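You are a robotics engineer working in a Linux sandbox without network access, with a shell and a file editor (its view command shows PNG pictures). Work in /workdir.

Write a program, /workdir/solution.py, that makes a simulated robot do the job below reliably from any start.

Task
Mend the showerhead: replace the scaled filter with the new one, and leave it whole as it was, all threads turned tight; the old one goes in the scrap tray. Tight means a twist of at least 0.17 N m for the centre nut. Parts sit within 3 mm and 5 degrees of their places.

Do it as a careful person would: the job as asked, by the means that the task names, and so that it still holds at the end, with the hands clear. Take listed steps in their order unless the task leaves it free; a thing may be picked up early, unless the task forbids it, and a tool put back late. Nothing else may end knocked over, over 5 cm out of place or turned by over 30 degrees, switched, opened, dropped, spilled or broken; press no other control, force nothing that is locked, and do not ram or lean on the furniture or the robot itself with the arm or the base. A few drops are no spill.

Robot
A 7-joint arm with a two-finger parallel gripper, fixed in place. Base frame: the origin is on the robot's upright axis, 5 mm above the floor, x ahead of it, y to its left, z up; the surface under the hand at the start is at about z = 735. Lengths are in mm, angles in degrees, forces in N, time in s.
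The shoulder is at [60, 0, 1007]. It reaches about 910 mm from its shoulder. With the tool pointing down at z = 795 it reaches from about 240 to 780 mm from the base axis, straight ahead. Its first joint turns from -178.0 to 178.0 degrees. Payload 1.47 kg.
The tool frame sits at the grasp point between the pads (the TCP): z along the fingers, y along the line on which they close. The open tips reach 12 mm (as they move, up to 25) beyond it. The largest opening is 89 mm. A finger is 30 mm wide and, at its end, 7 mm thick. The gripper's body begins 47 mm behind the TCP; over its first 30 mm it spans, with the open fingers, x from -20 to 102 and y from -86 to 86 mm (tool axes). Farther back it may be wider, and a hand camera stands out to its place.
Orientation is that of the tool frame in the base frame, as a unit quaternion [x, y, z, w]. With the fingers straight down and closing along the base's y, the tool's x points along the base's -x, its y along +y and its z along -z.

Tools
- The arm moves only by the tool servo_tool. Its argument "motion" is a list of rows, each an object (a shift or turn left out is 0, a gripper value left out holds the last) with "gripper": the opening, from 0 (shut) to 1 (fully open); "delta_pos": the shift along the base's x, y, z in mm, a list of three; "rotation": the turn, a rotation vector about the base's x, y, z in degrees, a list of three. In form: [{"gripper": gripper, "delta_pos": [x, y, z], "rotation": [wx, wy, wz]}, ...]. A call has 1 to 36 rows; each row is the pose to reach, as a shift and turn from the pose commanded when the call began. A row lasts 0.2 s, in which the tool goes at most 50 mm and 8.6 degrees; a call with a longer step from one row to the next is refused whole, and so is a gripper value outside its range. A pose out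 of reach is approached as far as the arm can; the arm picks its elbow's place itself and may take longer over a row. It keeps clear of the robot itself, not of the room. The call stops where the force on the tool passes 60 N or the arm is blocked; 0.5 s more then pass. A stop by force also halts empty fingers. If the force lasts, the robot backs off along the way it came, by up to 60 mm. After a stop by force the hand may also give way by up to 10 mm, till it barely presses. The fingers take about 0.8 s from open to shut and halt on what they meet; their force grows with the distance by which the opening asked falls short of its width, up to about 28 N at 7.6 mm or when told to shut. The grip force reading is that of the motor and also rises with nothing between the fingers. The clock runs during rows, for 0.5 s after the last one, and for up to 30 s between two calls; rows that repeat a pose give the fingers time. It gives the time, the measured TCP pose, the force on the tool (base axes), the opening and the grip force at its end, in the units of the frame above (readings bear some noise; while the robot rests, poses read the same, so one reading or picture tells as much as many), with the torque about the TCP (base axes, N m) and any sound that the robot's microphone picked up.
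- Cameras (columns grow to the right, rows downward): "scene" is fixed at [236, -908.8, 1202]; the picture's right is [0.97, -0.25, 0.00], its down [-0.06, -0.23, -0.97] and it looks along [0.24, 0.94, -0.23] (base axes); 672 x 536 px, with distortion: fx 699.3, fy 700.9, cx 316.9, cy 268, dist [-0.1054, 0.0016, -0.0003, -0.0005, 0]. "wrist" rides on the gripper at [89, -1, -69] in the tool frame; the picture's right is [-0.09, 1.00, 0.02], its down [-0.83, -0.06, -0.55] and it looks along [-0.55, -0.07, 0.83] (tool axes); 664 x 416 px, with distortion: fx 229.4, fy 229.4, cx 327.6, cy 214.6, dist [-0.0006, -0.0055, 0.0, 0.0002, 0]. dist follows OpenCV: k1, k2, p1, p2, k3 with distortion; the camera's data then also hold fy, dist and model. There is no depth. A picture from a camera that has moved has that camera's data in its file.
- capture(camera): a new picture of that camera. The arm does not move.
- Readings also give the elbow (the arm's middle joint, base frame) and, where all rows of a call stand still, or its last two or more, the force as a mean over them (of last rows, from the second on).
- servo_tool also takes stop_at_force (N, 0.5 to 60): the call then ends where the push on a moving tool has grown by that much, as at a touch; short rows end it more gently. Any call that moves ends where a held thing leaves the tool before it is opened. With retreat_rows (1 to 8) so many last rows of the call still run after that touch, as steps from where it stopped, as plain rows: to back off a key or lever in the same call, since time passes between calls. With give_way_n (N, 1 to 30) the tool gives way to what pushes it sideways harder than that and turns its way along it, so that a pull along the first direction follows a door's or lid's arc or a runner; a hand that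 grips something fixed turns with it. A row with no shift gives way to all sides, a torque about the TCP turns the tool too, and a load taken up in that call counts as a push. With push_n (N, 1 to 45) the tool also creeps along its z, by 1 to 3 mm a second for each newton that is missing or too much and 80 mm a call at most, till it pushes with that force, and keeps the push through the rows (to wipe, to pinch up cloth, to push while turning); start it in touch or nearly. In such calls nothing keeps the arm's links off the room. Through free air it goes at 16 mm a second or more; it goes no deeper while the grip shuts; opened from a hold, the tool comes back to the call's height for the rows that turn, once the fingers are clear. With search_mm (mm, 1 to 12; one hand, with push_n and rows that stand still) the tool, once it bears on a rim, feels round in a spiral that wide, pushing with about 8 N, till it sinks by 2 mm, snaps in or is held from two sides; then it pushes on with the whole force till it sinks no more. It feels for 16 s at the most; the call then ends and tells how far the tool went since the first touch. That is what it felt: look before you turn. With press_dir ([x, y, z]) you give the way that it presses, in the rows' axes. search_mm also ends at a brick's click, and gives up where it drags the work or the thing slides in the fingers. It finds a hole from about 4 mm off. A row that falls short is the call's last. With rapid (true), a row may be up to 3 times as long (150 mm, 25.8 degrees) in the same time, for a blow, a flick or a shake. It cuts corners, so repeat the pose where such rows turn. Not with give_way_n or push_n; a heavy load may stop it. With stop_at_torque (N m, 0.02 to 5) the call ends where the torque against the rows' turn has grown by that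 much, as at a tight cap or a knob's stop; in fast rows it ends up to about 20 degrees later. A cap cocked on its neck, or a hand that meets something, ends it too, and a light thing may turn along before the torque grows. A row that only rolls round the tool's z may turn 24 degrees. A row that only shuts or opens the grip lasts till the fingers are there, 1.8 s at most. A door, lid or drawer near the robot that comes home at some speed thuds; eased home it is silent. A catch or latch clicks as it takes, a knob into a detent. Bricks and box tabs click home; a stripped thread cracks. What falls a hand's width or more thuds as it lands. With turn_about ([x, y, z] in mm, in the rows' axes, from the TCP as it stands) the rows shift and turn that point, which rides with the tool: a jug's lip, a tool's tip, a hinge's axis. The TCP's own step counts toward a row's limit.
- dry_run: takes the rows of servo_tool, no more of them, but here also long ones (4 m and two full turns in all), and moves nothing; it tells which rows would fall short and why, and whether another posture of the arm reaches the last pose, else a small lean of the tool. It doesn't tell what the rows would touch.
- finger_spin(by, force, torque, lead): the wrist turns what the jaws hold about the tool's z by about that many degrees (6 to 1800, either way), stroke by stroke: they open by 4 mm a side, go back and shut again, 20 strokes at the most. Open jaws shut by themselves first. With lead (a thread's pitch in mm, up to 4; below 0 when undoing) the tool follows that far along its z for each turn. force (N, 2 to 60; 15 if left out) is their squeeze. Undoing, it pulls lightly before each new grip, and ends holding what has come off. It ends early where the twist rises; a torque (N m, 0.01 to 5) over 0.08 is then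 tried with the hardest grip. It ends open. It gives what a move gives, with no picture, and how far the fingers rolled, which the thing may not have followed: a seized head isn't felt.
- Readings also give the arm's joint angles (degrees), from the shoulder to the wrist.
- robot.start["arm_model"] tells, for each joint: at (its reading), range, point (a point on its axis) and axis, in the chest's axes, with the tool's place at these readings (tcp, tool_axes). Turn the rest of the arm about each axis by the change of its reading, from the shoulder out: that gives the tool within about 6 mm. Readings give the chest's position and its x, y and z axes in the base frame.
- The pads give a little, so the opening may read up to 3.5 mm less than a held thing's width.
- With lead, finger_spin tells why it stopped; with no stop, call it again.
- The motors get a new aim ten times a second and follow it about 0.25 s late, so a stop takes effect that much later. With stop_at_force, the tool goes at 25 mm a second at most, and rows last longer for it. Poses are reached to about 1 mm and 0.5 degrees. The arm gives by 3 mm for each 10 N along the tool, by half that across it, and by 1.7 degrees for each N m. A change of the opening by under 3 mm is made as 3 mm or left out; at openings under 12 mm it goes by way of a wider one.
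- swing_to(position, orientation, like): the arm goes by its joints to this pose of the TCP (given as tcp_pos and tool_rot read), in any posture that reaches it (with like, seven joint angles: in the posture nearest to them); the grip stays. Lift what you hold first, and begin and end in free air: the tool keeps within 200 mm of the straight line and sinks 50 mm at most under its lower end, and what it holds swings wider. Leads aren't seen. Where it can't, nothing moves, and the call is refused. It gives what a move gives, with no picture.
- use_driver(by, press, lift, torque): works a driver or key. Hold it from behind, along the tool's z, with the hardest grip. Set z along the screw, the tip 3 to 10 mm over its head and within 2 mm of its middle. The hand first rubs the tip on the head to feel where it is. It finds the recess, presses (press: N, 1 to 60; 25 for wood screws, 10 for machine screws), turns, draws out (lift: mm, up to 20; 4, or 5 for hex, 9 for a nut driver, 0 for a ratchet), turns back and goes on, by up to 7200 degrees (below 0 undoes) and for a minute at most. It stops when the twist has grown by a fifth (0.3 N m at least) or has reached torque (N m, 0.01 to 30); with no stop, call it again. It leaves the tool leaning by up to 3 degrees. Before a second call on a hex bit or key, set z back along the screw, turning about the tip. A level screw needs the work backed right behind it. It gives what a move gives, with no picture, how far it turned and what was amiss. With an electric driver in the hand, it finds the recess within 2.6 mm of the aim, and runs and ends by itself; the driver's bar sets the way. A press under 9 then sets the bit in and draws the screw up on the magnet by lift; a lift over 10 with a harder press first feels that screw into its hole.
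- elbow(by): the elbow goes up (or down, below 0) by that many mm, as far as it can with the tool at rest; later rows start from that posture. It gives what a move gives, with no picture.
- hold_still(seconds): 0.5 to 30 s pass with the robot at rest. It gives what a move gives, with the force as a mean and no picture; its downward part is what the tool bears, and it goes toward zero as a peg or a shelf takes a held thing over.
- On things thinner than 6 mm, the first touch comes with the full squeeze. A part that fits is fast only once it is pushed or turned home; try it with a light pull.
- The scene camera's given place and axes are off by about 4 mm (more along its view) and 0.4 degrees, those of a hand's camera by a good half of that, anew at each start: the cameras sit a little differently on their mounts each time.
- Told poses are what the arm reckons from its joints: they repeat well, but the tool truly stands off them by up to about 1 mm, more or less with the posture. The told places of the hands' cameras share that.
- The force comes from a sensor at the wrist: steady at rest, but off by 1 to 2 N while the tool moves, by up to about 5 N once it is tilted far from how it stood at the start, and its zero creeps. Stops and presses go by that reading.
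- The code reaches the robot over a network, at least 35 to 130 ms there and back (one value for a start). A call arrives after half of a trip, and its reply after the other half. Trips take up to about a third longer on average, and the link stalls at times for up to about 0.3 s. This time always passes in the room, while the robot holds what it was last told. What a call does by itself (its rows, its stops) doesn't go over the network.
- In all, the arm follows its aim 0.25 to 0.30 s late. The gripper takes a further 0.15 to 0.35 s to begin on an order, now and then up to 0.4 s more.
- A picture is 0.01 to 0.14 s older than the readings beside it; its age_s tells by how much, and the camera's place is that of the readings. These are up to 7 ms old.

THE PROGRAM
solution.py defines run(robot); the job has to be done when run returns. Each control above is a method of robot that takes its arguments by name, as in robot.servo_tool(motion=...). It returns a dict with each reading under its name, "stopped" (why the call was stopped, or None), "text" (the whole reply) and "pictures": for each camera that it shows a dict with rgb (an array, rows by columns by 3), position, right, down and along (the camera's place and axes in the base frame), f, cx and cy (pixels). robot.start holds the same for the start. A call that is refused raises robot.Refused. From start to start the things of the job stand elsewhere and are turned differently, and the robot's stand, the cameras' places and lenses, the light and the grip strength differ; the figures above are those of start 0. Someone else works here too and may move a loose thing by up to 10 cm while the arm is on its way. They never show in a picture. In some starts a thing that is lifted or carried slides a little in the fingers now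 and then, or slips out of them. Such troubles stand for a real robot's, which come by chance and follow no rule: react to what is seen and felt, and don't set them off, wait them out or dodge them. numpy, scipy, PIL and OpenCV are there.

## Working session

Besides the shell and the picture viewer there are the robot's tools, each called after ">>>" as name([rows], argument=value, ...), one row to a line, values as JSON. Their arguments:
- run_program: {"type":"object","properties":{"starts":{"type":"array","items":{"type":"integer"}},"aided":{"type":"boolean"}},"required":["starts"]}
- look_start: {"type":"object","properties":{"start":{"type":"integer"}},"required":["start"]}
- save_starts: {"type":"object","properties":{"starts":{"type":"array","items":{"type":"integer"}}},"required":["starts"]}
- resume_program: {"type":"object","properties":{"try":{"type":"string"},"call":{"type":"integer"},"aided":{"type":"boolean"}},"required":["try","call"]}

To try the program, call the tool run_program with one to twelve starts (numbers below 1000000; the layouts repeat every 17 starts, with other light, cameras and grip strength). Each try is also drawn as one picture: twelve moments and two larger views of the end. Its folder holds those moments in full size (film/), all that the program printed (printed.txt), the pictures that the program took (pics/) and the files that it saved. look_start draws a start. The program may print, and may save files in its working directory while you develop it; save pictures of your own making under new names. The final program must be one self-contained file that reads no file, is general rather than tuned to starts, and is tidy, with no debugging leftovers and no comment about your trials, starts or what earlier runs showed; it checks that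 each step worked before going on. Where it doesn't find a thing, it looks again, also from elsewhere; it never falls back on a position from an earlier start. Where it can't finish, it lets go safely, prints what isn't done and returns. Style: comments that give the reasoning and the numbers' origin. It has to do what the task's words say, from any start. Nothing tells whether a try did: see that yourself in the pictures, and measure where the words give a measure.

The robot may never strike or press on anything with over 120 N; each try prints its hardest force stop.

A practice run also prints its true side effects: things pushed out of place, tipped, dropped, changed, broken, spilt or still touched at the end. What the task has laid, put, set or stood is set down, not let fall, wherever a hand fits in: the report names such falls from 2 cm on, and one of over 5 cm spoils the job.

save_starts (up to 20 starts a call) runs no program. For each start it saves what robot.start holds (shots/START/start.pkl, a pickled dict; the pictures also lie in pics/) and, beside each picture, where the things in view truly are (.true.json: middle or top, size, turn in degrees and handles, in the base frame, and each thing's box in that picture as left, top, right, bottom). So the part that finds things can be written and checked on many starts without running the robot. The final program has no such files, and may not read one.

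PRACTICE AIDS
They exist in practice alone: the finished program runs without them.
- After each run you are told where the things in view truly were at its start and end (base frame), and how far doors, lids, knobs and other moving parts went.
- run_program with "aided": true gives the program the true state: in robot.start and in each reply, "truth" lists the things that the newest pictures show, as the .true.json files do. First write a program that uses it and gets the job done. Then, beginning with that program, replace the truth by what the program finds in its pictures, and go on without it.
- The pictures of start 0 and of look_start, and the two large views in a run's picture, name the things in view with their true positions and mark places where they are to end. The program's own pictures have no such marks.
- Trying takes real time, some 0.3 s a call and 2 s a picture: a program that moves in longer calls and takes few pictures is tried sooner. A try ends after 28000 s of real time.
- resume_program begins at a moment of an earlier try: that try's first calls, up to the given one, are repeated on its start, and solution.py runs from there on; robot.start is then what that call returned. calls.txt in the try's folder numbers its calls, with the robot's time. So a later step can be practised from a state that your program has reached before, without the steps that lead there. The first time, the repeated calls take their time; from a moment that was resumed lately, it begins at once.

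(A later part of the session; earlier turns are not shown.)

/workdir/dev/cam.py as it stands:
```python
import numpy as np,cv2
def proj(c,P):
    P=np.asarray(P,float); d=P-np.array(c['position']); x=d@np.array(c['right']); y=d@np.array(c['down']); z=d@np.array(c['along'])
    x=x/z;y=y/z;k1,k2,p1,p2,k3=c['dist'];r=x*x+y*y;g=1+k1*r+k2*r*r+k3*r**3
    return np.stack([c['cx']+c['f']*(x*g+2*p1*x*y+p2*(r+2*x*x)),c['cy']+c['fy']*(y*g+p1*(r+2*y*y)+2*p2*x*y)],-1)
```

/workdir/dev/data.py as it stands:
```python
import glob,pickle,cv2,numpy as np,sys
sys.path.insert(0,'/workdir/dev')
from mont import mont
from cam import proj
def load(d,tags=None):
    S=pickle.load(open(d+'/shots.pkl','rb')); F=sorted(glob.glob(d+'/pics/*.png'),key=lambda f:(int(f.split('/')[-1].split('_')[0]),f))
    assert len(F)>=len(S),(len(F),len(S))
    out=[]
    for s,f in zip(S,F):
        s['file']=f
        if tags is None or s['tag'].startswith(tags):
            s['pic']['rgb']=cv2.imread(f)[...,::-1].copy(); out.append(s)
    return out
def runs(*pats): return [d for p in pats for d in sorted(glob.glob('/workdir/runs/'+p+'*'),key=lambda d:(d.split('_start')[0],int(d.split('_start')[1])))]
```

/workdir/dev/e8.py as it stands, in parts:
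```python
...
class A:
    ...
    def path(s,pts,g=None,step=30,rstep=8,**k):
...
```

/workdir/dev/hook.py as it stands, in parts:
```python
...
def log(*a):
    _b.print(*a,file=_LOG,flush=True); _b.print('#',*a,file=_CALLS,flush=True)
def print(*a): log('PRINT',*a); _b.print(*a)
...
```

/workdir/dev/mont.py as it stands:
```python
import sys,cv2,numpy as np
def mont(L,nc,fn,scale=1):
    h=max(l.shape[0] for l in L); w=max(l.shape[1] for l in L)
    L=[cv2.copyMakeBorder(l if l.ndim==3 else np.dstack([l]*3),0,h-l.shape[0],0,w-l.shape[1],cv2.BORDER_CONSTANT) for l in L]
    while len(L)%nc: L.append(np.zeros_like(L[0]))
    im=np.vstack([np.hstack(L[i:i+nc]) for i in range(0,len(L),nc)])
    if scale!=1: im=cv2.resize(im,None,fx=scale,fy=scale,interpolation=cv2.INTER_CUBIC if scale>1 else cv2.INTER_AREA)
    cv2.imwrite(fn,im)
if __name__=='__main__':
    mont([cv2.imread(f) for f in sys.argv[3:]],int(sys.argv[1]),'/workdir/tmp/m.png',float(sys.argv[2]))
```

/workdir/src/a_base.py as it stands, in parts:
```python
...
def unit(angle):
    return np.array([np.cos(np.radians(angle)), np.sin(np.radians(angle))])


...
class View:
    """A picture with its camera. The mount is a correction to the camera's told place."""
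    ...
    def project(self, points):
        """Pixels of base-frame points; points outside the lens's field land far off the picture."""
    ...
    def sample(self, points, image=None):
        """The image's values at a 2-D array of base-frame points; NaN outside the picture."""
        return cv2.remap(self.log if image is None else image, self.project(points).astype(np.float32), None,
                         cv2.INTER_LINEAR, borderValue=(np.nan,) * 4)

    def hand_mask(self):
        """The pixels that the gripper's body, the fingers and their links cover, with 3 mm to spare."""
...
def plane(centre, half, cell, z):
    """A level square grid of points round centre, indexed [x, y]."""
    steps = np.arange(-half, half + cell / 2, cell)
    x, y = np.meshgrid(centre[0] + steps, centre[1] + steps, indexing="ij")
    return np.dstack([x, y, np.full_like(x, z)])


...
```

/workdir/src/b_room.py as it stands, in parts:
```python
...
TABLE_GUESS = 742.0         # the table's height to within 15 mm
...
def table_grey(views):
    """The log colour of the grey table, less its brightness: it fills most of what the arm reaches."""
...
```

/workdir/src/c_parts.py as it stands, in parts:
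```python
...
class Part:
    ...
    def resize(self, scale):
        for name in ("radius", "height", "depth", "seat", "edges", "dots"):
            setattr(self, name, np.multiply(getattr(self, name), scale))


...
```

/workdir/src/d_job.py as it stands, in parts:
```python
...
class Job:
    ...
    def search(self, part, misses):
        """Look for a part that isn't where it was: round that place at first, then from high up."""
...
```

```bash
cd /workdir; tail -45 runs/022_start111/mycalls.txt | cut -c1-230
```

```text
69 serv touch_head/measure_head 118.8 (([471.7,471.5,867.5,43.6,0.]),([-1.,-0.4,-0.6])) F [0.5, -0.2, -0.2] Tz 0.01 o 0.0 j3 4.0
# touch_head 829.4413601349978 (0.0, -41.443818905744884, 128.55618109425512)
70 serv grip/travel 120.3 (([471.7,471.5,867.5,43.6,0.]),([-0.9,-0.3,-0.3])) F [0.4, -0.2, -0.1] Tz 0.01 o 36.7 j3 4.0 mean force: [0.45, -0.22, -0.07]
71 serv travel/touch_head 121.7 (([471.7,471.5,866.6,43.6,0.]),([-0.7,0.8,-0.2])) F [0.2, 0.0, -0.1] Tz 0.01 o 36.7 j3 4.0 mean force: [0.31, -0.09, -0.06]
72 serv feel/touch_head 129.0 (([471.7,471.5,833.1,43.6,0.]),([-0.5,0.1,3.9])) F [0.1, -0.3, 0.6] Tz 0.01 o 36.7 j3 4.0
73 serv touch_head/measure_head 130.0 (([471.7,471.5,866.6,43.6,0.]),([-0.6,-0.,0.9])) F [0.5, -0.1, 0.2] Tz 0.01 o 36.7 j3 4.2
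# touch_head 812.8442985457673 (0.0, -41.443818905744884, 128.55618109425512)
# calibrate [ 1.09  0.94 -3.36 -0.13  0.01  0.02] [471.7  471.5  812.84] 1.0084307991380004
74 serv travel/unscrew 136.1 (([471.7,471.5,867.2,-41.1,0.]),([-1.1,0.4,-0.6])) F [0.4, -0.1, 0.1] Tz 0.01 o 36.7 j3 -9.8
75 serv feel/unscrew 138.5 (([471.7,471.5,842.2,-41.1,0.]),([-1.,0.4,-0.])) F [0.4, -0.2, 0.0] Tz 0.01 o 36.7 j3 -9.5
76 serv grip/regrip_nut 139.4 (([471.7,471.5,842.2,-41.1,0.]),([-0.9,0.4,0.4])) F [0.5, -0.2, 0.0] Tz 0.01 o 36.7 j3 -9.5 mean force: [0.42, -0.16, -0.01]
77 serv roll_to/regrip_nut 140.2 (([471.7,471.5,842.2,-41.1,0.]),([-0.9,0.4,0.3])) F [0.3, -0.1, 0.1] Tz 0.01 o 36.7 j3 -9.5 mean force: [0.43, -0.15, -0.02]
78 serv roll_to/regrip_nut 141.0 (([471.7,471.5,842.2,-41.1,0.]),([-0.9,0.4,0.3])) F [0.4, -0.1, 0.0] Tz 0.01 o 36.7 j3 -9.5 mean force: [0.41, -0.13, -0.03]
79 hold upward_force/regrip_nut 142.1  F [0.4, -0.1, 0.0] Tz 0.01 o 36.7 j3 -9.5 mean force: [0.42, -0.11, -0.02]
80 serv grip/regrip_nut 143.6 (([471.7,471.5,842.2,-41.1,0.]),([-0.9,0.4,0.4])) F [0.4, -0.1, 0.0] Tz 0.0 o 25.6 j3 -9.5 mean force: [0.44, -0.08, 0.04]
81 serv roll_to/unscrew 144.4 (([471.7,471.5,842.2,-41.1,0.]),([-0.9,0.4,0.4])) F [0.4, 0.0, 0.1] Tz 0.01 o 25.6 j3 -9.5 mean force: [0.47, -0.06, 0.05]
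82 serv roll_to/unscrew 146.8 (([471.7,471.5,842.2,128.9,0.]),([0.4,-1.1,1.])) F [2.8, -1.5, 1.7] Tz 0.0 o 25.6 j3 20.9
83 serv thread_holds/unscrew 147.7 (([471.7,471.5,845.7,128.9,0.]),([0.5,-1.1,-2.5])) F [5.1, 2.3, -4.3] Tz -0.01 o 25.6 j3 20.9
84 hold upward_force/thread_holds 148.7  F [2.8, -1.6, -1.1] Tz 0.0 o 25.6 j3 20.9 mean force: [3.88, 0.16, -2.72]
85 serv lift/unscrew 150.0 (([471.7,471.5,865.2,128.9,0.]),([0.4,-1.1,-22.])) F [14.8, 14.1, -33.1] Tz -0.03 o 25.6 j3 21.0
86 serv travel/set_down 151.3 (([262.4,512.6,795.1,128.8,-0.1]),([208.8,-40.7,48.])) F [3.0, 3.8, -1.8] Tz 0.02 o 24.8 j3 21.3 stopped in row 3: the force on the tool passed its limit at 77 N (the readings are from after the stop)
87 serv travel/set_down 152.2 (([471.2,471.9,873.1,128.9,0.]),([0.1,0.1,-29.8])) F [21.6, 24.3, -39.2] Tz 0.02 o 24.8 j3 21.5
# PRINT Trying again: the arm was stopped on its way.
88 serv travel/set_down 153.4 (([370.5,530.6,795.1,129.1,0.1]),([101.,-58.6,48.4])) F [4.9, 3.0, -3.2] Tz 0.0 o 24.8 j3 21.6 stopped in row 3: the force on the tool passed its limit at 67 N (the readings are from after the stop); 
89 serv travel/set_down 154.2 (([471.5,472.,873.5,129.1,0.1]),([-0.1,-0.1,-29.9])) F [20.0, 21.5, -36.8] Tz 0.0 o 24.8 j3 21.8
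# PRINT Trying again: the arm was stopped on its way.
90 serv travel/set_down 155.4 (([604.5,368.5,795.1,129.1,0.2]),([-132.3,102.8,50.3])) F [5.3, 3.9, -2.8] Tz 0.01 o 25.2 j3 22.0 stopped in row 3: the force on the tool passed its limit at 76 N (the readings are from after the stop
91 serv travel/set_down 156.2 (([472.2,471.3,875.4,128.8,0.5]),([-0.1,-0.1,-29.9])) F [21.0, 22.1, -38.9] Tz -0.01 o 25.2 j3 22.2
# PRINT Trying again: the arm was stopped on its way.
92 serv travel/set_down 157.5 (([208.5,584.5,824.8,128.8,0.8]),([263.8,-113.2,23.])) F [5.2, 5.1, -2.7] Tz 0.01 o 24.8 j3 22.5 stopped in row 3: the force on the tool passed its limit at 73 N (the readings are from after the stop)
93 serv travel/set_down 158.3 (([472.3,471.3,877.8,128.8,0.9]),([-0.1,-0.2,-29.9])) F [20.5, 22.5, -38.1] Tz 0.01 o 24.8 j3 22.8
# PRINT Trying again: the arm was stopped on its way.
94 serv travel/set_down 159.8 (([586.6,458.4,795.1,128.7,1.1]),([-114.,12.7,53.7])) F [3.9, 2.2, -1.0] Tz -0.02 o 24.8 j3 23.1 stopped in row 3: the force on the tool passed its limit at 72 N (the readings are from after the stop)
95 serv travel/set_down 160.8 (([472.6,471.1,878.8,128.8,1.6]),([-0.1,-0.3,-29.9])) F [21.2, 23.7, -38.1] Tz 0.01 o 24.8 j3 23.3
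# PRINT Trying again: the arm was stopped on its way.
96 serv travel/set_down 162.2 (([442.7,584.3,795.1,128.5,1.9]),([30.,-113.5,54.1])) F [4.5, 3.6, -2.6] Tz 0.01 o 24.8 j3 23.5 stopped in row 3: the force on the tool passed its limit at 72 N (the readings are from after the stop);
97 serv travel/set_down 163.0 (([472.7,470.8,879.2,128.6,2.]),([0.,-0.2,-29.9])) F [20.4, 23.4, -38.6] Tz -0.03 o 24.8 j3 23.8
# PRINT Trying again: the arm was stopped on its way.
# PRINT Stopped: 6 attempts with the centre nut failed. Not done: take off the centre nut, take off the spray face, take off the spreader disc, scrap the scaled filter, fit the new filter, refit the spreader disc, refit the spray 
98 serv travel/set_down 164.5 (([225.4,439.9,1077.7,78.3,2.4]),([247.5,30.6,-228.1])) F [4.6, 3.8, -2.6] Tz 0.01 o 24.8 j3 23.9 stopped in row 3: the force on the tool passed its limit at 71 N (the readings are from after the stop
99 serv travel/set_down 165.3 (([472.9,470.5,879.6,128.4,2.5]),([-0.1,-0.1,-29.9])) F [20.1, 22.7, -38.6] Tz -0.02 o 24.8 j3 24.1
100 serv feel/leave 167.8 (([472.8,470.4,744.,128.4,2.6]),([-0.6,-0.6,106.2])) F [3.2, 1.6, -0.8] Tz 0.02 o 24.8 j3 24.1
101 serv grip/leave 169.1 (([472.8,470.4,849.7,128.4,2.6]),([-0.8,-1.1,0.9])) F [0.3, -0.2, -0.1] Tz 0.0 o 38.9 j3 24.0 mean force: [0.86, 0.37, -0.55]
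102 serv leave 170.5 (([472.8,470.4,969.7,128.4,2.6]),([-1.6,-1.4,0.1])) F [0.7, -0.1, -0.4] Tz 0.01 o 38.9 j3 26.1
# SUM calls 102 t 170.5 j [ 80.  27.  18. 118.] swivel 0 elbow 49 F 51 tw 0 []
```

```bash
cd /workdir && grep -n "screw_on\|PRINT" runs/022_start102/mycalls.txt | head -5 | cut -c1-100; awk '/line_up/{n=NR} {a[NR]=$0} END{for(i=n-3;i<n+22;i++)print a[i]}' runs/022_start102/mycalls.txt | cut -c1-260; grep find_tray runs/022_start104/log.txt runs/022_start108/log.txt | cut -c1-150
```

```text
391:387 serv line_up/screw_on 566.9 (([568.6,316.8,864.4,111.9,0.]),([0.7,-0.4,0.1])) F [0.6, -0.1, 
392:388 serv line_up/screw_on 567.7 (([568.4,317.1,859.4,111.9,0.]),([0.9,-0.4,-0.])) F [0.4, 0.1, 0
393:389 serv line_up/screw_on 568.5 (([568.1,317.1,855.5,111.9,0.]),([0.2,0.1,-0.6])) F [0.3, -0.1, 
394:390 hold upward_force/screw_on 569.5  F [0.4, -0.1, 0.1] Tz 0.01 o 25.6 j3 23.9 mean force: [0.3
395:391 serv feel/screw_on 571.4 (([568.5,316.8,846.1,111.9,0.]),([0.2,-0.,3.8])) F [0.4, 0.3, 0.2] 
414 hold take/move 609.6  F [0.4, -0.7, 0.2] Tz -0.02 o 24.8 j3 3.1 mean force: [0.42, -0.72, 0.31]
416 serv lift/take 611.0 (([563.8,317.3,867.4,0.,0.]),([0.,-0.3,-24.1])) F [19.7, 11.4, -38.2] Tz 0.04 o 24.8 j3 3.2
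417 serv travel/line_up 612.1 (([569.,316.8,868.2,111.9,-0.2]),([-5.4,0.5,-24.6])) F [4.9, 2.6, -2.8] Tz 0.02 o 25.2 j3 3.3 stopped in row 3: the force on the tool passed its limit at 77 N (the readings are from after the stop); the c
418 serv travel/line_up 612.8 (([563.6,317.3,873.6,0.2,-1.5]),([0.1,-0.3,-30.])) F [26.9, 16.3, -42.3] Tz 0.06 o 25.2 j3 3.5
# PRINT Trying again: the arm was stopped on its way.
# PRINT Stopped: 6 attempts with the centre nut failed. Not done: screw the centre nut tight.
419 serv travel/set_down 613.9 (([413.3,448.7,799.8,0.4,-2.1]),([149.5,-131.5,44.])) F [2.7, 1.3, -1.3] Tz -0.01 o 25.6 j3 3.8 stopped in row 3: the force on the tool passed its limit at 75 N (the readings are from after the stop); the c
420 serv travel/set_down 614.7 (([562.8,317.2,873.8,0.6,-2.8]),([0.3,-0.2,-29.7])) F [26.8, 16.5, -41.1] Tz 0.11 o 25.6 j3 4.1
421 serv feel/leave 617.5 (([563.1,317.,736.5,0.6,-3.8]),([-0.3,-0.1,107.6])) F [1.0, 0.2, 0.6] Tz -0.02 o 25.6 j3 4.2
422 serv grip/leave 618.7 (([563.1,317.,844.1,0.6,-3.8]),([-0.8,-1.,-0.1])) F [0.6, -0.2, 0.1] Tz -0.01 o 39.2 j3 4.3 mean force: [1.28, 0.54, -0.3]
423 serv leave 620.1 (([563.1,317.,964.1,0.6,-3.8]),([-0.7,-0.8,-0.4])) F [0.6, 0.4, -0.7] Tz 0.0 o 39.2 j3 4.7
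# SUM calls 423 t 620.1 j [ 57.  26.  17. 119.] swivel 0 elbow 47 F 53 tw 0 []













runs/022_start104/log.txt:find_tray None
runs/022_start104/log.txt:find_tray None
runs/022_start108/log.txt:find_tray (array([ 411., -637.]), 44)
runs/022_start108/log.txt:find_tray None
runs/022_start108/log.txt:find_tray (array([ 408.96, -644.9 ]), 48)
runs/022_start108/log.txt:find_tray None
runs/022_start108/log.txt:find_tray (array([ 411.96, -641.9 ]), 44)
runs/022_start108/log.txt:find_tray None
runs/022_start108/log.txt:find_tray (array([ 411.96, -641.9 ]), 44)
runs/022_start108/log.txt:find_tray None
runs/022_start108/log.txt:find_tray (array([ 408.96, -644.9 ]), 44)
runs/022_start108/log.txt:find_tray None
runs/022_start108/log.txt:find_tray (array([ 408.96, -644.9 ]), 44)
runs/022_start108/log.txt:find_tray None
runs/022_start108/log.txt:find_tray (array([ 411.96, -641.9 ]), 44)
```

```bash
cd /workdir && sed -n 395,404p runs/022_start102/mycalls.txt | cut -c1-220; grep -h "upward_force/thread_holds" runs/022_start*/mycalls.txt | sed 's/.*F \[[^,]*, [^,]*, \([^]]*\)\].*mean force: \[[^,]*, [^,]*, \([^]]*\)\].*/\1 \2/' | sort -k2 -n | awk '{printf "%s/%s ",$1,$2}' | cut -c1-1500; python3 - <<'E'
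import pickle
S=pickle.load(open('runs/022_start102/shots.pkl','rb'))
print({k:v for k,v in S[-1]['state'].items() if k!='text'})
E
```

```text
391 serv feel/screw_on 571.4 (([568.5,316.8,846.1,111.9,0.]),([0.2,-0.,3.8])) F [0.4, 0.3, 0.2] Tz 0.0 o 25.6 j3 23.7
392 serv screw_on/move 579.0 (([568.7,316.9,849.9,-58.1,0.]),([-0.1,0.4,-0.5])) F [-2.7, 1.1, 3.2] Tz 0.01 o 25.6 j3 -6.5
393 serv thread_holds/screw_on 579.8 (([568.6,317.3,852.4,-58.3,-0.1]),([-0.1,-0.2,-3.4])) F [0.2, 2.7, -1.8] Tz 0.01 o 25.6 j3 -6.5
394 hold upward_force/thread_holds 580.8  F [-0.6, 2.3, -1.3] Tz -0.01 o 25.6 j3 -6.5 mean force: [0.42, 2.88, -1.91]
395 serv back_off/screw_on 582.0 (([568.6,317.3,870.9,-58.3,-0.1]),([-0.2,-0.3,-21.8])) F [15.1, 11.8, -32.1] Tz 0.01 o 25.6 j3 -6.4
# PRINT Trying again: the centre nut didn't catch its thread.
396 serv travel/set_down 583.2 (([466.9,268.8,799.1,-38.4,-0.1]),([102.3,47.4,57.5])) F [1.7, 3.2, -1.5] Tz 0.0 o 24.8 j3 -6.5 stopped in row 3: the force on the tool passed its limit at 76 N (the readings are from after
397 serv travel/set_down 584.0 (([569.2,316.2,886.6,-57.6,0.2]),([0.1,0.1,-29.7])) F [26.3, 17.4, -42.3] Tz -0.02 o 24.8 j3 -6.5
# PRINT Trying again: the arm was stopped on its way.
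398 serv travel/set_down 585.2 (([448.8,358.9,799.1,-57.6,0.4]),([120.5,-42.2,58.2])) F [7.7, 6.2, -5.4] Tz 0.0 o 24.8 j3 -6.6 stopped in row 3: the force on the tool passed its limit at 70 N (the readings are from after
-8.6/-8.27 -8.1/-7.85 -7.9/-7.71 -8.2/-7.66 -8.0/-7.62 -7.7/-7.61 -7.9/-7.56 -7.9/-7.24 -7.1/-6.91 -7.5/-6.89 -7.7/-6.83 -6.9/-6.81 -6.6/-6.63 -6.6/-6.55 -6.6/-6.54 -6.6/-6.48 -6.7/-6.44 -6.5/-6.37 -5.8/-6.31 -6.3/-6.31 -6.4/-6.3 -6.4/-6.3 -6.3/-6.2 -6.4/-6.19 -6.5/-6.16 -6.1/-6.12 -5.9/-6.09 -5.9/-6.03 -5.7/-5.82 -5.8/-5.75 -6.1/-5.71 -5.4/-5.55 -5.6/-5.48 -5.4/-5.46 -5.5/-5.46 -5.4/-5.45 -5.2/-5.41 -5.4/-5.41 -5.4/-5.35 -5.3/-5.29 -5.3/-5.26 -5.2/-5.24 -5.2/-5.23 -5.5/-5.23 -5.2/-5.18 -5.3/-5.18 -5.0/-5.17 -5.5/-5.08 -4.9/-5.06 -5.0/-5.05 -4.6/-5.03 -5.0/-5.02 -5.0/-5.02 -5.2/-5.01 -5.0/-4.99 -5.1/-4.99 -5.0/-4.97 -4.8/-4.92 -4.8/-4.9 -4.9/-4.9 -4.9/-4.9 -4.8/-4.86 -4.9/-4.84 -4.9/-4.82 -4.8/-4.79 -3.6/-4.78 -4.7/-4.78 -4.4/-4.73 -4.7/-4.71 -5.0/-4.71 -4.6/-4.7 -4.7/-4.7 -4.7/-4.69 -4.6/-4.68 -4.6/-4.68 -4.0/-4.67 -4.9/-4.66 -5.3/-4.66 -4.7/-4.65 -4.5/-4.64 -4.7/-4.63 -4.8/-4.63 -4.5/-4.62 -4.6/-4.62 -4.7/-4.6 -4.8/-4.55 -4.4/-4.48 -4.5/-4.48 -4.3/-4.47 -4.5/-4.42 -4.7/-4.42 -4.7/-4.39 -4.3/-4.28 -4.4/-4.27 -4.3/-4.25 -4.4/-4.22 -4.3/-4.17 -4.4/-4.16 -4.1/-4.15 -3.2/-4.01 -4.9/-3.99 -3.7/-3.76 -4.8/-3.72 -3.8/-3.7 -3.5/-3.64 -3.8/-3.61 -3.7/-3.6 -3.8/-3.57 -3.4/-3.48 -3.3/-3.38 -5.4/-3.34 -3.3/-3.12 -3.1/-3.11 -3.1/-2.99 -2.2/-2.92 -2.7/-2.78 -1.1/-2.72 -2.5/-2.69 -1.8/-2.13 -1.3/-1.91 -1.8/-1.79 -0.6/-0.37 -0.2/-0.27 -0.2/-0.23 -0.2/-0.16 0.0/-0.08 0.1/-0.01 0.1/0.03 0.3/0.19 0.3/0.4 0.3/0.4 
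{'stopped': None, 't': 609.6, 'tcp_pos': [563.7, 317.1, 843.2], 'tool_rot': [1.0, 0.001, 0.0, -0.002], 'contact_force': [0.4, -0.7, 0.2], 'mean force': [0.42, -0.72, 0.31], 'torque': [-0.03, 0.05, -0.02], 'opening': 24.8, 'gripper_force': 28.0, 'joint angles': [29.5, 31.3, 3.1, 95.1, -1.8, 53.6, 33.3], 'elbow': [230.0, 100.0, 1230.0], 'chest position': [-0.1, 0.1, 1007.0], 'chest axes': [[1.0, 0.0, 0.0], [0.0, 1.0, 0.0], [0.0, 0.0, 1.0]], 'stops so far': '4, the hardest at 76 N'}
```

```bash
cd /workdir && python3 - <<'E'
import sys; sys.path.insert(0,'dev')
from data import *
a=load('runs/022_start104'); print([(i,s['tag']) for i,s in enumerate(a)][:4], len(a))
b=load('runs/022_start108',('move/scrap',)); print([s['tag'] for s in b][:4])
c=load('runs/022_start110'); print([(i,s['tag'][-30:]) for i,s in enumerate(c)][-14:])
mont([a[5]['pic']['rgb'],a[6]['pic']['rgb'],b[0]['pic']['rgb'],c[-10]['pic']['rgb']],2,'tmp/m.png')
E
```

```text
[(0, '__init__'), (1, '__init__'), (2, 'survey/look_from'), (3, 'survey/look_from')] 23
['move/scrap', 'move/scrap/park/sighted', 'move/scrap/look_again/look_from', 'move/scrap/look_again/look_from']
[(58, 'ake/approach/search/look_round'), (59, 'ake/approach/search/look_round'), (60, 'move/take/approach/sighted'), (61, 'ake/approach/search/look_round'), (62, 'ake/approach/search/look_round'), (63, 'ake/approach/search/look_round'), (64, 'ch/search/look_again/look_from'), (65, 'ch/search/look_again/look_from'), (66, 'ch/search/look_again/look_from'), (67, 'ch/search/look_again/look_from'), (68, 'ch/search/look_again/look_from'), (69, 'ch/search/look_again/look_from'), (70, 'ch/search/look_again/look_from'), (71, 'ch/search/look_again/look_from')]
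```

View /workdir/tmp/m.png

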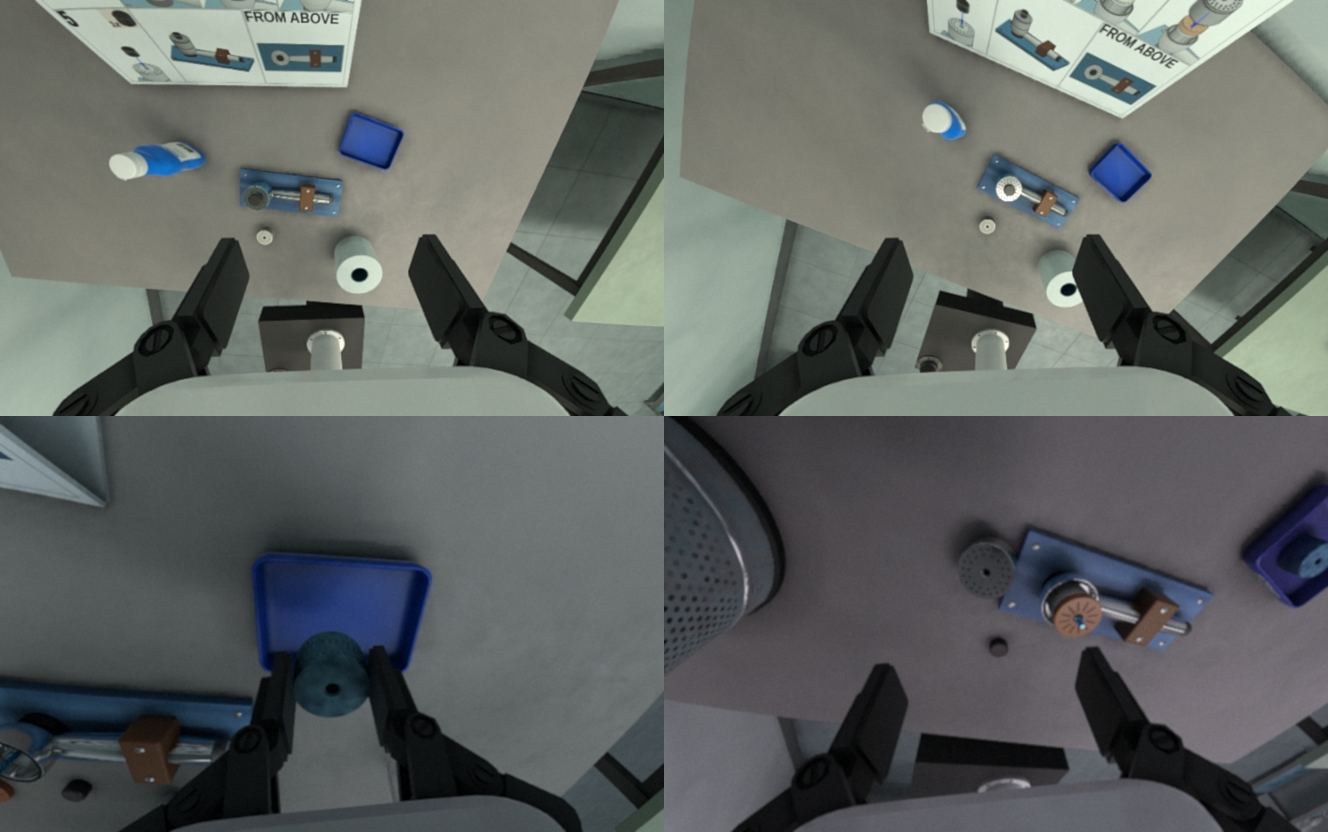

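```bash
cd /workdir && cat > dev/t20.py <<'E'
import sys,glob,re; sys.path.insert(0,'dev')
from data import *
exec(''.join(open(f).read() for f in sorted(glob.glob('src/*.py'))))
np.set_printoptions(precision=2,suppress=True,linewidth=200)
T={104:(711,-109)}
for d in runs(*sys.argv[1:]):
    n=int(d.split('start')[1]); L=open(d+'/log.txt').read()
    m=re.search(r'find_tray \(array\(\[ *([-\d.]+) *, *([-\d.]+) *\]',L)
    c=T.get(n) or (m and tuple(map(float,m.groups())))
    if not c: continue
    m=re.findall(r'find_rig \(array\(\[ *([-\d.]+) *, *([-\d.]+) *\]\), (\d+)',L)[-1]; st=np.array(m[:2],float); an=float(m[2])
    S=load(d,('survey/look_from','move/scrap')); V=[View(s['pic'],s['state']) for s in S if s['tag']=='survey/look_from']; W=[View(s['pic'],s['state']) for s in S if s['tag']=='move/scrap']
    g=table_grey(V[:7])
    def col(views,c,h,z):
        x=np.nanmedian(np.vstack([v.sample(plane(c,h,2,TABLE_GUESS+z),np.where(v.hand_mask()[...,None],np.nan,v.log)).reshape(-1,3) for v in views]),axis=0); y=x-g
        return np.array([y[0]-y[1],y[2]-y[1],x.mean()])
    print(n,'tray',col(V,c,25,4),col(W[:1],c,25,4) if W else '','wood',col(V,st+60*unit(an)+35*unit(an+90),6,12)[:2],'clamp',col(V,st+108*unit(an),10,45)[:2],'grey',g)
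E
python3 dev/t20.py 022 018 020 021
```

```text
100 tray [ 0.86 -0.12  4.23] [ 0.66 -0.05  4.27] wood [ 0.23 -0.47] clamp [-0.21  0.38] grey [ 0.06  0.05 -0.11]
101 tray [0.99 0.2  4.26] [0.72 0.13 4.32] wood [ 0.26 -0.36] clamp [-0.32  0.36] grey [ 0.06  0.03 -0.09]
102 tray [ 0.97 -0.08  4.25] [ 0.8  -0.04  4.27] wood [ 0.16 -0.25] clamp [-0.19  0.3 ] grey [ 0.01 -0.02  0.02]
103 tray [ 0.91 -0.33  4.16] [ 0.77 -0.19  4.2 ] wood [ 0.25 -0.32] clamp [-0.33  0.32] grey [ 0.04 -0.02 -0.02]
104 tray [ 0.85 -0.68  4.38]  wood [ 0.3 -0.3] clamp [-0.3   0.27] grey [-0.06  0.03  0.03]
105 tray [0.97 0.18 4.38] [0.95 0.15 4.19] wood [ 0.29 -0.22] clamp [-0.27  0.24] grey [ 0.02  0.02 -0.04]
106 tray [ 0.77 -0.05  4.46] [ 0.6  -0.02  4.61] wood [ 0.2  -0.33] clamp [-0.16  0.32] grey [ 0.01  0.05 -0.06]
107 tray [ 0.9  -0.65  4.05] [ 0.74 -0.43  4.12] wood [ 0.18 -0.39] clamp [-0.21  0.39] grey [ 0.02  0.02 -0.04]
108 tray [ 0.78 -0.53  4.22] [ 0.61 -0.31  4.23] wood [ 0.27 -0.29] clamp [-0.26  0.33] grey [ 0.02  0.02 -0.04]
109 tray [0.86 0.11 4.24] [0.61 0.09 4.38] wood [ 0.21 -0.33] clamp [-0.26  0.3 ] grey [ 0.03 -0.01 -0.02]
110 tray [ 0.71 -0.04  4.29] [ 0.56 -0.02  4.32] wood [ 0.25 -0.19] clamp [-0.24  0.16] grey [ 0.02 -0.03  0.01]
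111 tray [1.11 0.14 4.36]  wood [ 0.23 -0.32] clamp [-0.21  0.34] grey [ 0.    0.04 -0.04]
12 tray [0.77 0.   4.3 ] [0.58 0.02 4.52] wood [ 0.22 -0.18] clamp [-0.19  0.23] grey [-0.04 -0.01  0.05]
26 tray [ 0.95 -0.01  4.17] [0.71 0.   4.27] wood [ 0.25 -0.18] clamp [-0.26  0.23] grey [ 0.05  0.01 -0.06]
33 tray [0.89 0.15 4.42] [0.89 0.14 4.28] wood [ 0.24 -0.23] clamp [-0.3   0.31] grey [ 0.01  0.   -0.01]
40 tray [0.87 0.03 4.44] [ 0.67 -0.03  4.43] wood [ 0.25 -0.34] clamp [-0.26  0.3 ] grey [ 0.07 -0.01 -0.05]
43 tray [0.94 0.12 4.15] [0.72 0.07 4.26] wood [ 0.19 -0.24] clamp [-0.21  0.27] grey [ 0.01 -0.02  0.01]
50 tray [ 0.82 -0.18  4.07]  wood [ 0.25 -0.21] clamp [-0.26  0.35] grey [ 0.05  0.03 -0.08]
55 tray [0.7  0.1  4.41] [0.59 0.09 4.45] wood [ 0.14 -0.3 ] clamp [-0.19  0.25] grey [ 0.03  0.02 -0.05]
61 tray [ 0.91 -0.16  4.14] [ 0.73 -0.12  4.28] wood [ 0.22 -0.22] clamp [-0.23  0.31] grey [ 0.04  0.03 -0.07]
16 tray [ 1.06 -0.58  4.  ] [ 0.79 -0.29  4.23] wood [ 0.28 -0.31] clamp [-0.34  0.34] grey [ 0.03 -0.02 -0.  ]
33 tray [0.87 0.14 4.41]  wood [ 0.24 -0.22] clamp [-0.27  0.28] grey [ 0.01  0.   -0.01]
50 tray [ 0.82 -0.18  4.07]  wood [ 0.25 -0.2 ] clamp [-0.27  0.35] grey [ 0.05  0.03 -0.08]
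67 tray [ 0.99 -0.21  4.06] [ 0.76 -0.11  4.15] wood [ 0.22 -0.17] clamp [-0.26  0.24] grey [ 0.04  0.02 -0.06]
84 tray [1.14 0.18 4.33] [0.85 0.13 4.38] wood [ 0.22 -0.32] clamp [-0.29  0.35] grey [ 0.01  0.05 -0.06]
33 tray [0.88 0.15 4.42] [0.77 0.14 4.43] wood [ 0.24 -0.24] clamp [-0.3   0.31] grey [ 0.01  0.   -0.01]
50 tray [ 0.82 -0.18  4.09] [ 0.86 -0.19  4.02] wood [ 0.25 -0.21] clamp [-0.28  0.37] grey [ 0.05  0.03 -0.08]
```

```bash
cd /workdir; for f in $(grep -l "slipped out" runs/0*/mycalls.txt); do echo $f; grep -B3 "slipped out" $f | cut -c1-200 | sed 's/mean force.*//; s/Tz.* o / o /'; done 2>/dev/null | grep -v "^#" | head -50
```

```text
runs/017_start23/mycalls.txt
205 serv lift/take 316.0 (([507.8,-356.9,871.5,-38.6,0.]),([-0.5,0.2,-0.1])) F [0.3, -0.1, -0.2]  o 45.1 j3 -10.9 stopped in row 7: the held thing left the tool; the commanded pose is now the me
206 serv check_held/lift 317.4 (([507.3,-356.7,901.4,-38.4,0.3]),([0.1,0.,0.2])) F [0.7, -0.1, 0.1]  o 0.0 j3 -11.2
runs/017_start6/mycalls.txt
310 serv lift/take 479.6 (([336.3,-354.1,796.9,-38.6,-8.]),([0.7,0.4,0.4])) F [0.4, -0.2, -0.2]  o 55.7 j3 -19.2
311 serv travel/line_up 481.8 (([510.1,-360.,874.7,-38.6,-8.]),([-97.7,3.8,-45.7])) F [0.6, -0.3, 0.3]  o 40.5 j3 -16.9 stopped in row 8: the held thing left the tool; the commanded pose is no
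312 serv check_held/travel 482.7 (([412.4,-356.2,859.,-38.6,-7.8]),([0.1,-0.1,0.3])) F [0.5, 0.1, 0.1]  o 0.0 j3 -17.4
runs/020_start16/mycalls.txt
323 serv lift/take 476.2 (([592.3,448.9,812.9,134.7,-24.]),([-0.,-0.2,0.5])) F [0.6, 0.3, -0.4]  o 38.9 j3 11.3
324 serv travel/line_up 477.9 (([504.2,444.4,885.7,134.7,-24.]),([83.2,4.4,45.9])) F [0.6, 0.2, -0.6]  o 0.0 j3 12.0 heard: thud stopped in row 5: the held thing left the tool; the commanded pos
325 serv check_held/travel 478.8 (([587.4,448.8,961.6,134.9,-24.]),([0.2,-0.4,1.])) F [0.5, 0.1, -0.2]  o 0.0 j3 11.5
--
366 serv lift/take 540.4 (([296.9,430.4,795.6,34.7,0.]),([-0.9,0.1,-0.3])) F [0.2, 0.3, -0.7]  o 41.9 j3 13.2
367 serv travel/line_up 542.2 (([506.1,441.5,868.2,34.7,0.]),([-152.2,-8.2,-57.8])) F [0.1, 0.1, -0.7]  o 25.9 j3 12.0 stopped in row 6: the held thing left the tool; the commanded pose is now 
368 serv check_held/travel 543.0 (([353.9,433.3,840.4,34.7,-0.2]),([0.,0.,0.])) F [0.4, 0.2, -0.2]  o 0.0 j3 12.6
runs/020_start67/mycalls.txt
473 serv lift/take 669.5 (([368.9,520.5,804.1,24.7,0.]),([-0.3,-0.5,-0.4])) F [0.5, 0.0, -0.6]  o 52.4 j3 9.6
474 serv travel/line_up 670.0 (([506.8,441.6,877.2,24.7,0.]),([-137.9,78.8,-73.])) F [0.5, 0.1, -0.4]  o 42.1 j3 9.6 stopped in row 1: the held thing left the tool; the commanded pose is now the
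475 serv check_held/travel 671.0 (([368.9,520.4,834.2,24.6,-0.2]),([-0.1,0.,0.4])) F [0.3, 0.5, -0.1]  o 0.0 j3 10.0
runs/021_start50/mycalls.txt
551 serv travel/line_up 819.4 (([583.5,413.5,898.1,123.4,-16.]),([-0.7,-0.4,0.2])) F [-0.9, -0.5, -1.3]  o 37.4 j3 63.9
552 serv travel/line_up 821.5 (([572.9,389.1,830.1,62.5,-16.]),([2.5,7.8,-4.1])) F [-0.9, -0.2, -0.9]  o 1.6 j3 59.5 stopped in row 8: the held thing left the tool; the commanded pose is now th
553 serv check_held/travel 822.6 (([575.4,396.9,856.,80.2,-16.]),([-0.1,0.,0.3])) F [-0.7, -0.1, -0.7]  o 0.0 j3 59.2
runs/022_start102/mycalls.txt
402 serv travel/set_down 589.0 (([412.7,449.,799.1,-58.3,0.9]),([155.3,-135.,61.])) F [-0.7, -1.3, 3.3]  o 0.0 j3 -6.4 stopped in row 3: the force on the tool passed its limit at 72 N (the read
403 serv check_held/travel 589.9 (([568.,314.,890.1,-58.5,1.]),([-0.2,1.9,0.2])) F [0.6, -0.2, 0.3]  o 0.0 j3 -6.6 stopped in row 1: the held thing left the tool; the commanded pose is now the
runs/022_start110/mycalls.txt
335 serv lift/take 520.4 (([598.5,222.6,795.,9.6,0.]),([-0.8,-0.3,0.3])) F [-0.5, 0.2, -0.7]  o 53.9 j3 1.6
336 serv travel/line_up 522.4 (([592.2,90.1,870.4,9.6,0.]),([2.9,70.1,-14.6])) F [0.3, 0.4, -0.1]  o 36.7 j3 0.8 stopped in row 7: the held thing left the tool; the commanded pose is now the m
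337 serv check_held/travel 523.2 (([595.1,160.2,885.8,9.5,0.1]),([-0.2,-0.4,-0.6])) F [-0.7, 0.0, -0.2]  o 0.0 j3 0.9
```

```bash
cd /workdir && python3 - <<'E'
import sys,glob; sys.path.insert(0,'dev')
from data import *
exec(''.join(open(f).read() for f in sorted(glob.glob('src/*.py'))))
a=load('runs/021_start50'); out=[]
for s in a:
    t=s['truth'].get('filter')
    if t and t['tilt']>60 and s['cam']=='wrist':
        v=View(s['pic'],s['state']); c=np.array(t['centre'],float); p=v.project(c); d=np.linalg.norm(c-v.eye); r=int(229*45/d)
        if r<p[0]<664-r and r<p[1]<416-r: out.append((d,cv2.resize(s['pic']['rgb'][int(p[1])-r:int(p[1])+r,int(p[0])-r:int(p[0])+r,::-1],(200,200),interpolation=cv2.INTER_CUBIC)))
print(t)
out.sort(key=lambda o:o[0]); mont([o[1] for o in out[:12]],6,'tmp/m.png')
E
grep -v "^release\|^choose" runs/022_start110/log.txt | tail -14 | cut -c1-200
```

```text
{'name': 'filter', 'centre': [579.0, 415.0, 764.0], 'size': [39.0, 39.0, 26.0], 'yaw': 76.0, 'tilt': 90, 'foot_top_z': [740.0, 789.0]}
fit_top pic46 sighted/approach spreader disc [701.81  59.76 744.  ] off [-4.15 -0.25] k 1.000 s 0.03 
spot spreader disc (0.6704407027273467, array([678.46, -15.49, 744.  ])) 
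fit_top pic50 sighted/approach spreader disc [679.31 -15.94 744.  ] off [ 0.85 -0.45] k 1.000 s 0.68 
slid spreader disc 0.0
fit_top pic53 sighted/fit spreader disc [593.33  89.77 806.45] off [ 0.2 -0.5] k 1.000 s 0.54 
fit_top pic54 sighted/approach spray face [598.52 222.64 762.83] off [ 0.23 -0.13] k 1.000 s 0.67 
PRINT Trying again: the spray face slipped out of the fingers.
fit_top pic56 sighted/approach spray face [599.44 175.67 762.83] off [ 3.39 15.34] k 1.000 s 0.21 
spot spray face (0.22873266176743945, array([598.56, 176.33, 762.83])) 
fit_top pic60 sighted/approach spray face [598.78 167.68 762.83] off [ 0.22 -8.64] k 1.000 s 0.23 
spot spray face (0.1258048656010869, array([610.06, 183.33, 762.83])) 
spot spray face (0.11690309449630672, array([611.56, 184.83, 762.83])) 
PRINT Stopped: the spray face is not to be seen. Not done: refit the spray face, screw the centre nut tight.
SUM calls 395 t 619.6 j [ 49.  29.  18. 117.] swivel 0 elbow 53 F 9 tw 0 []
```

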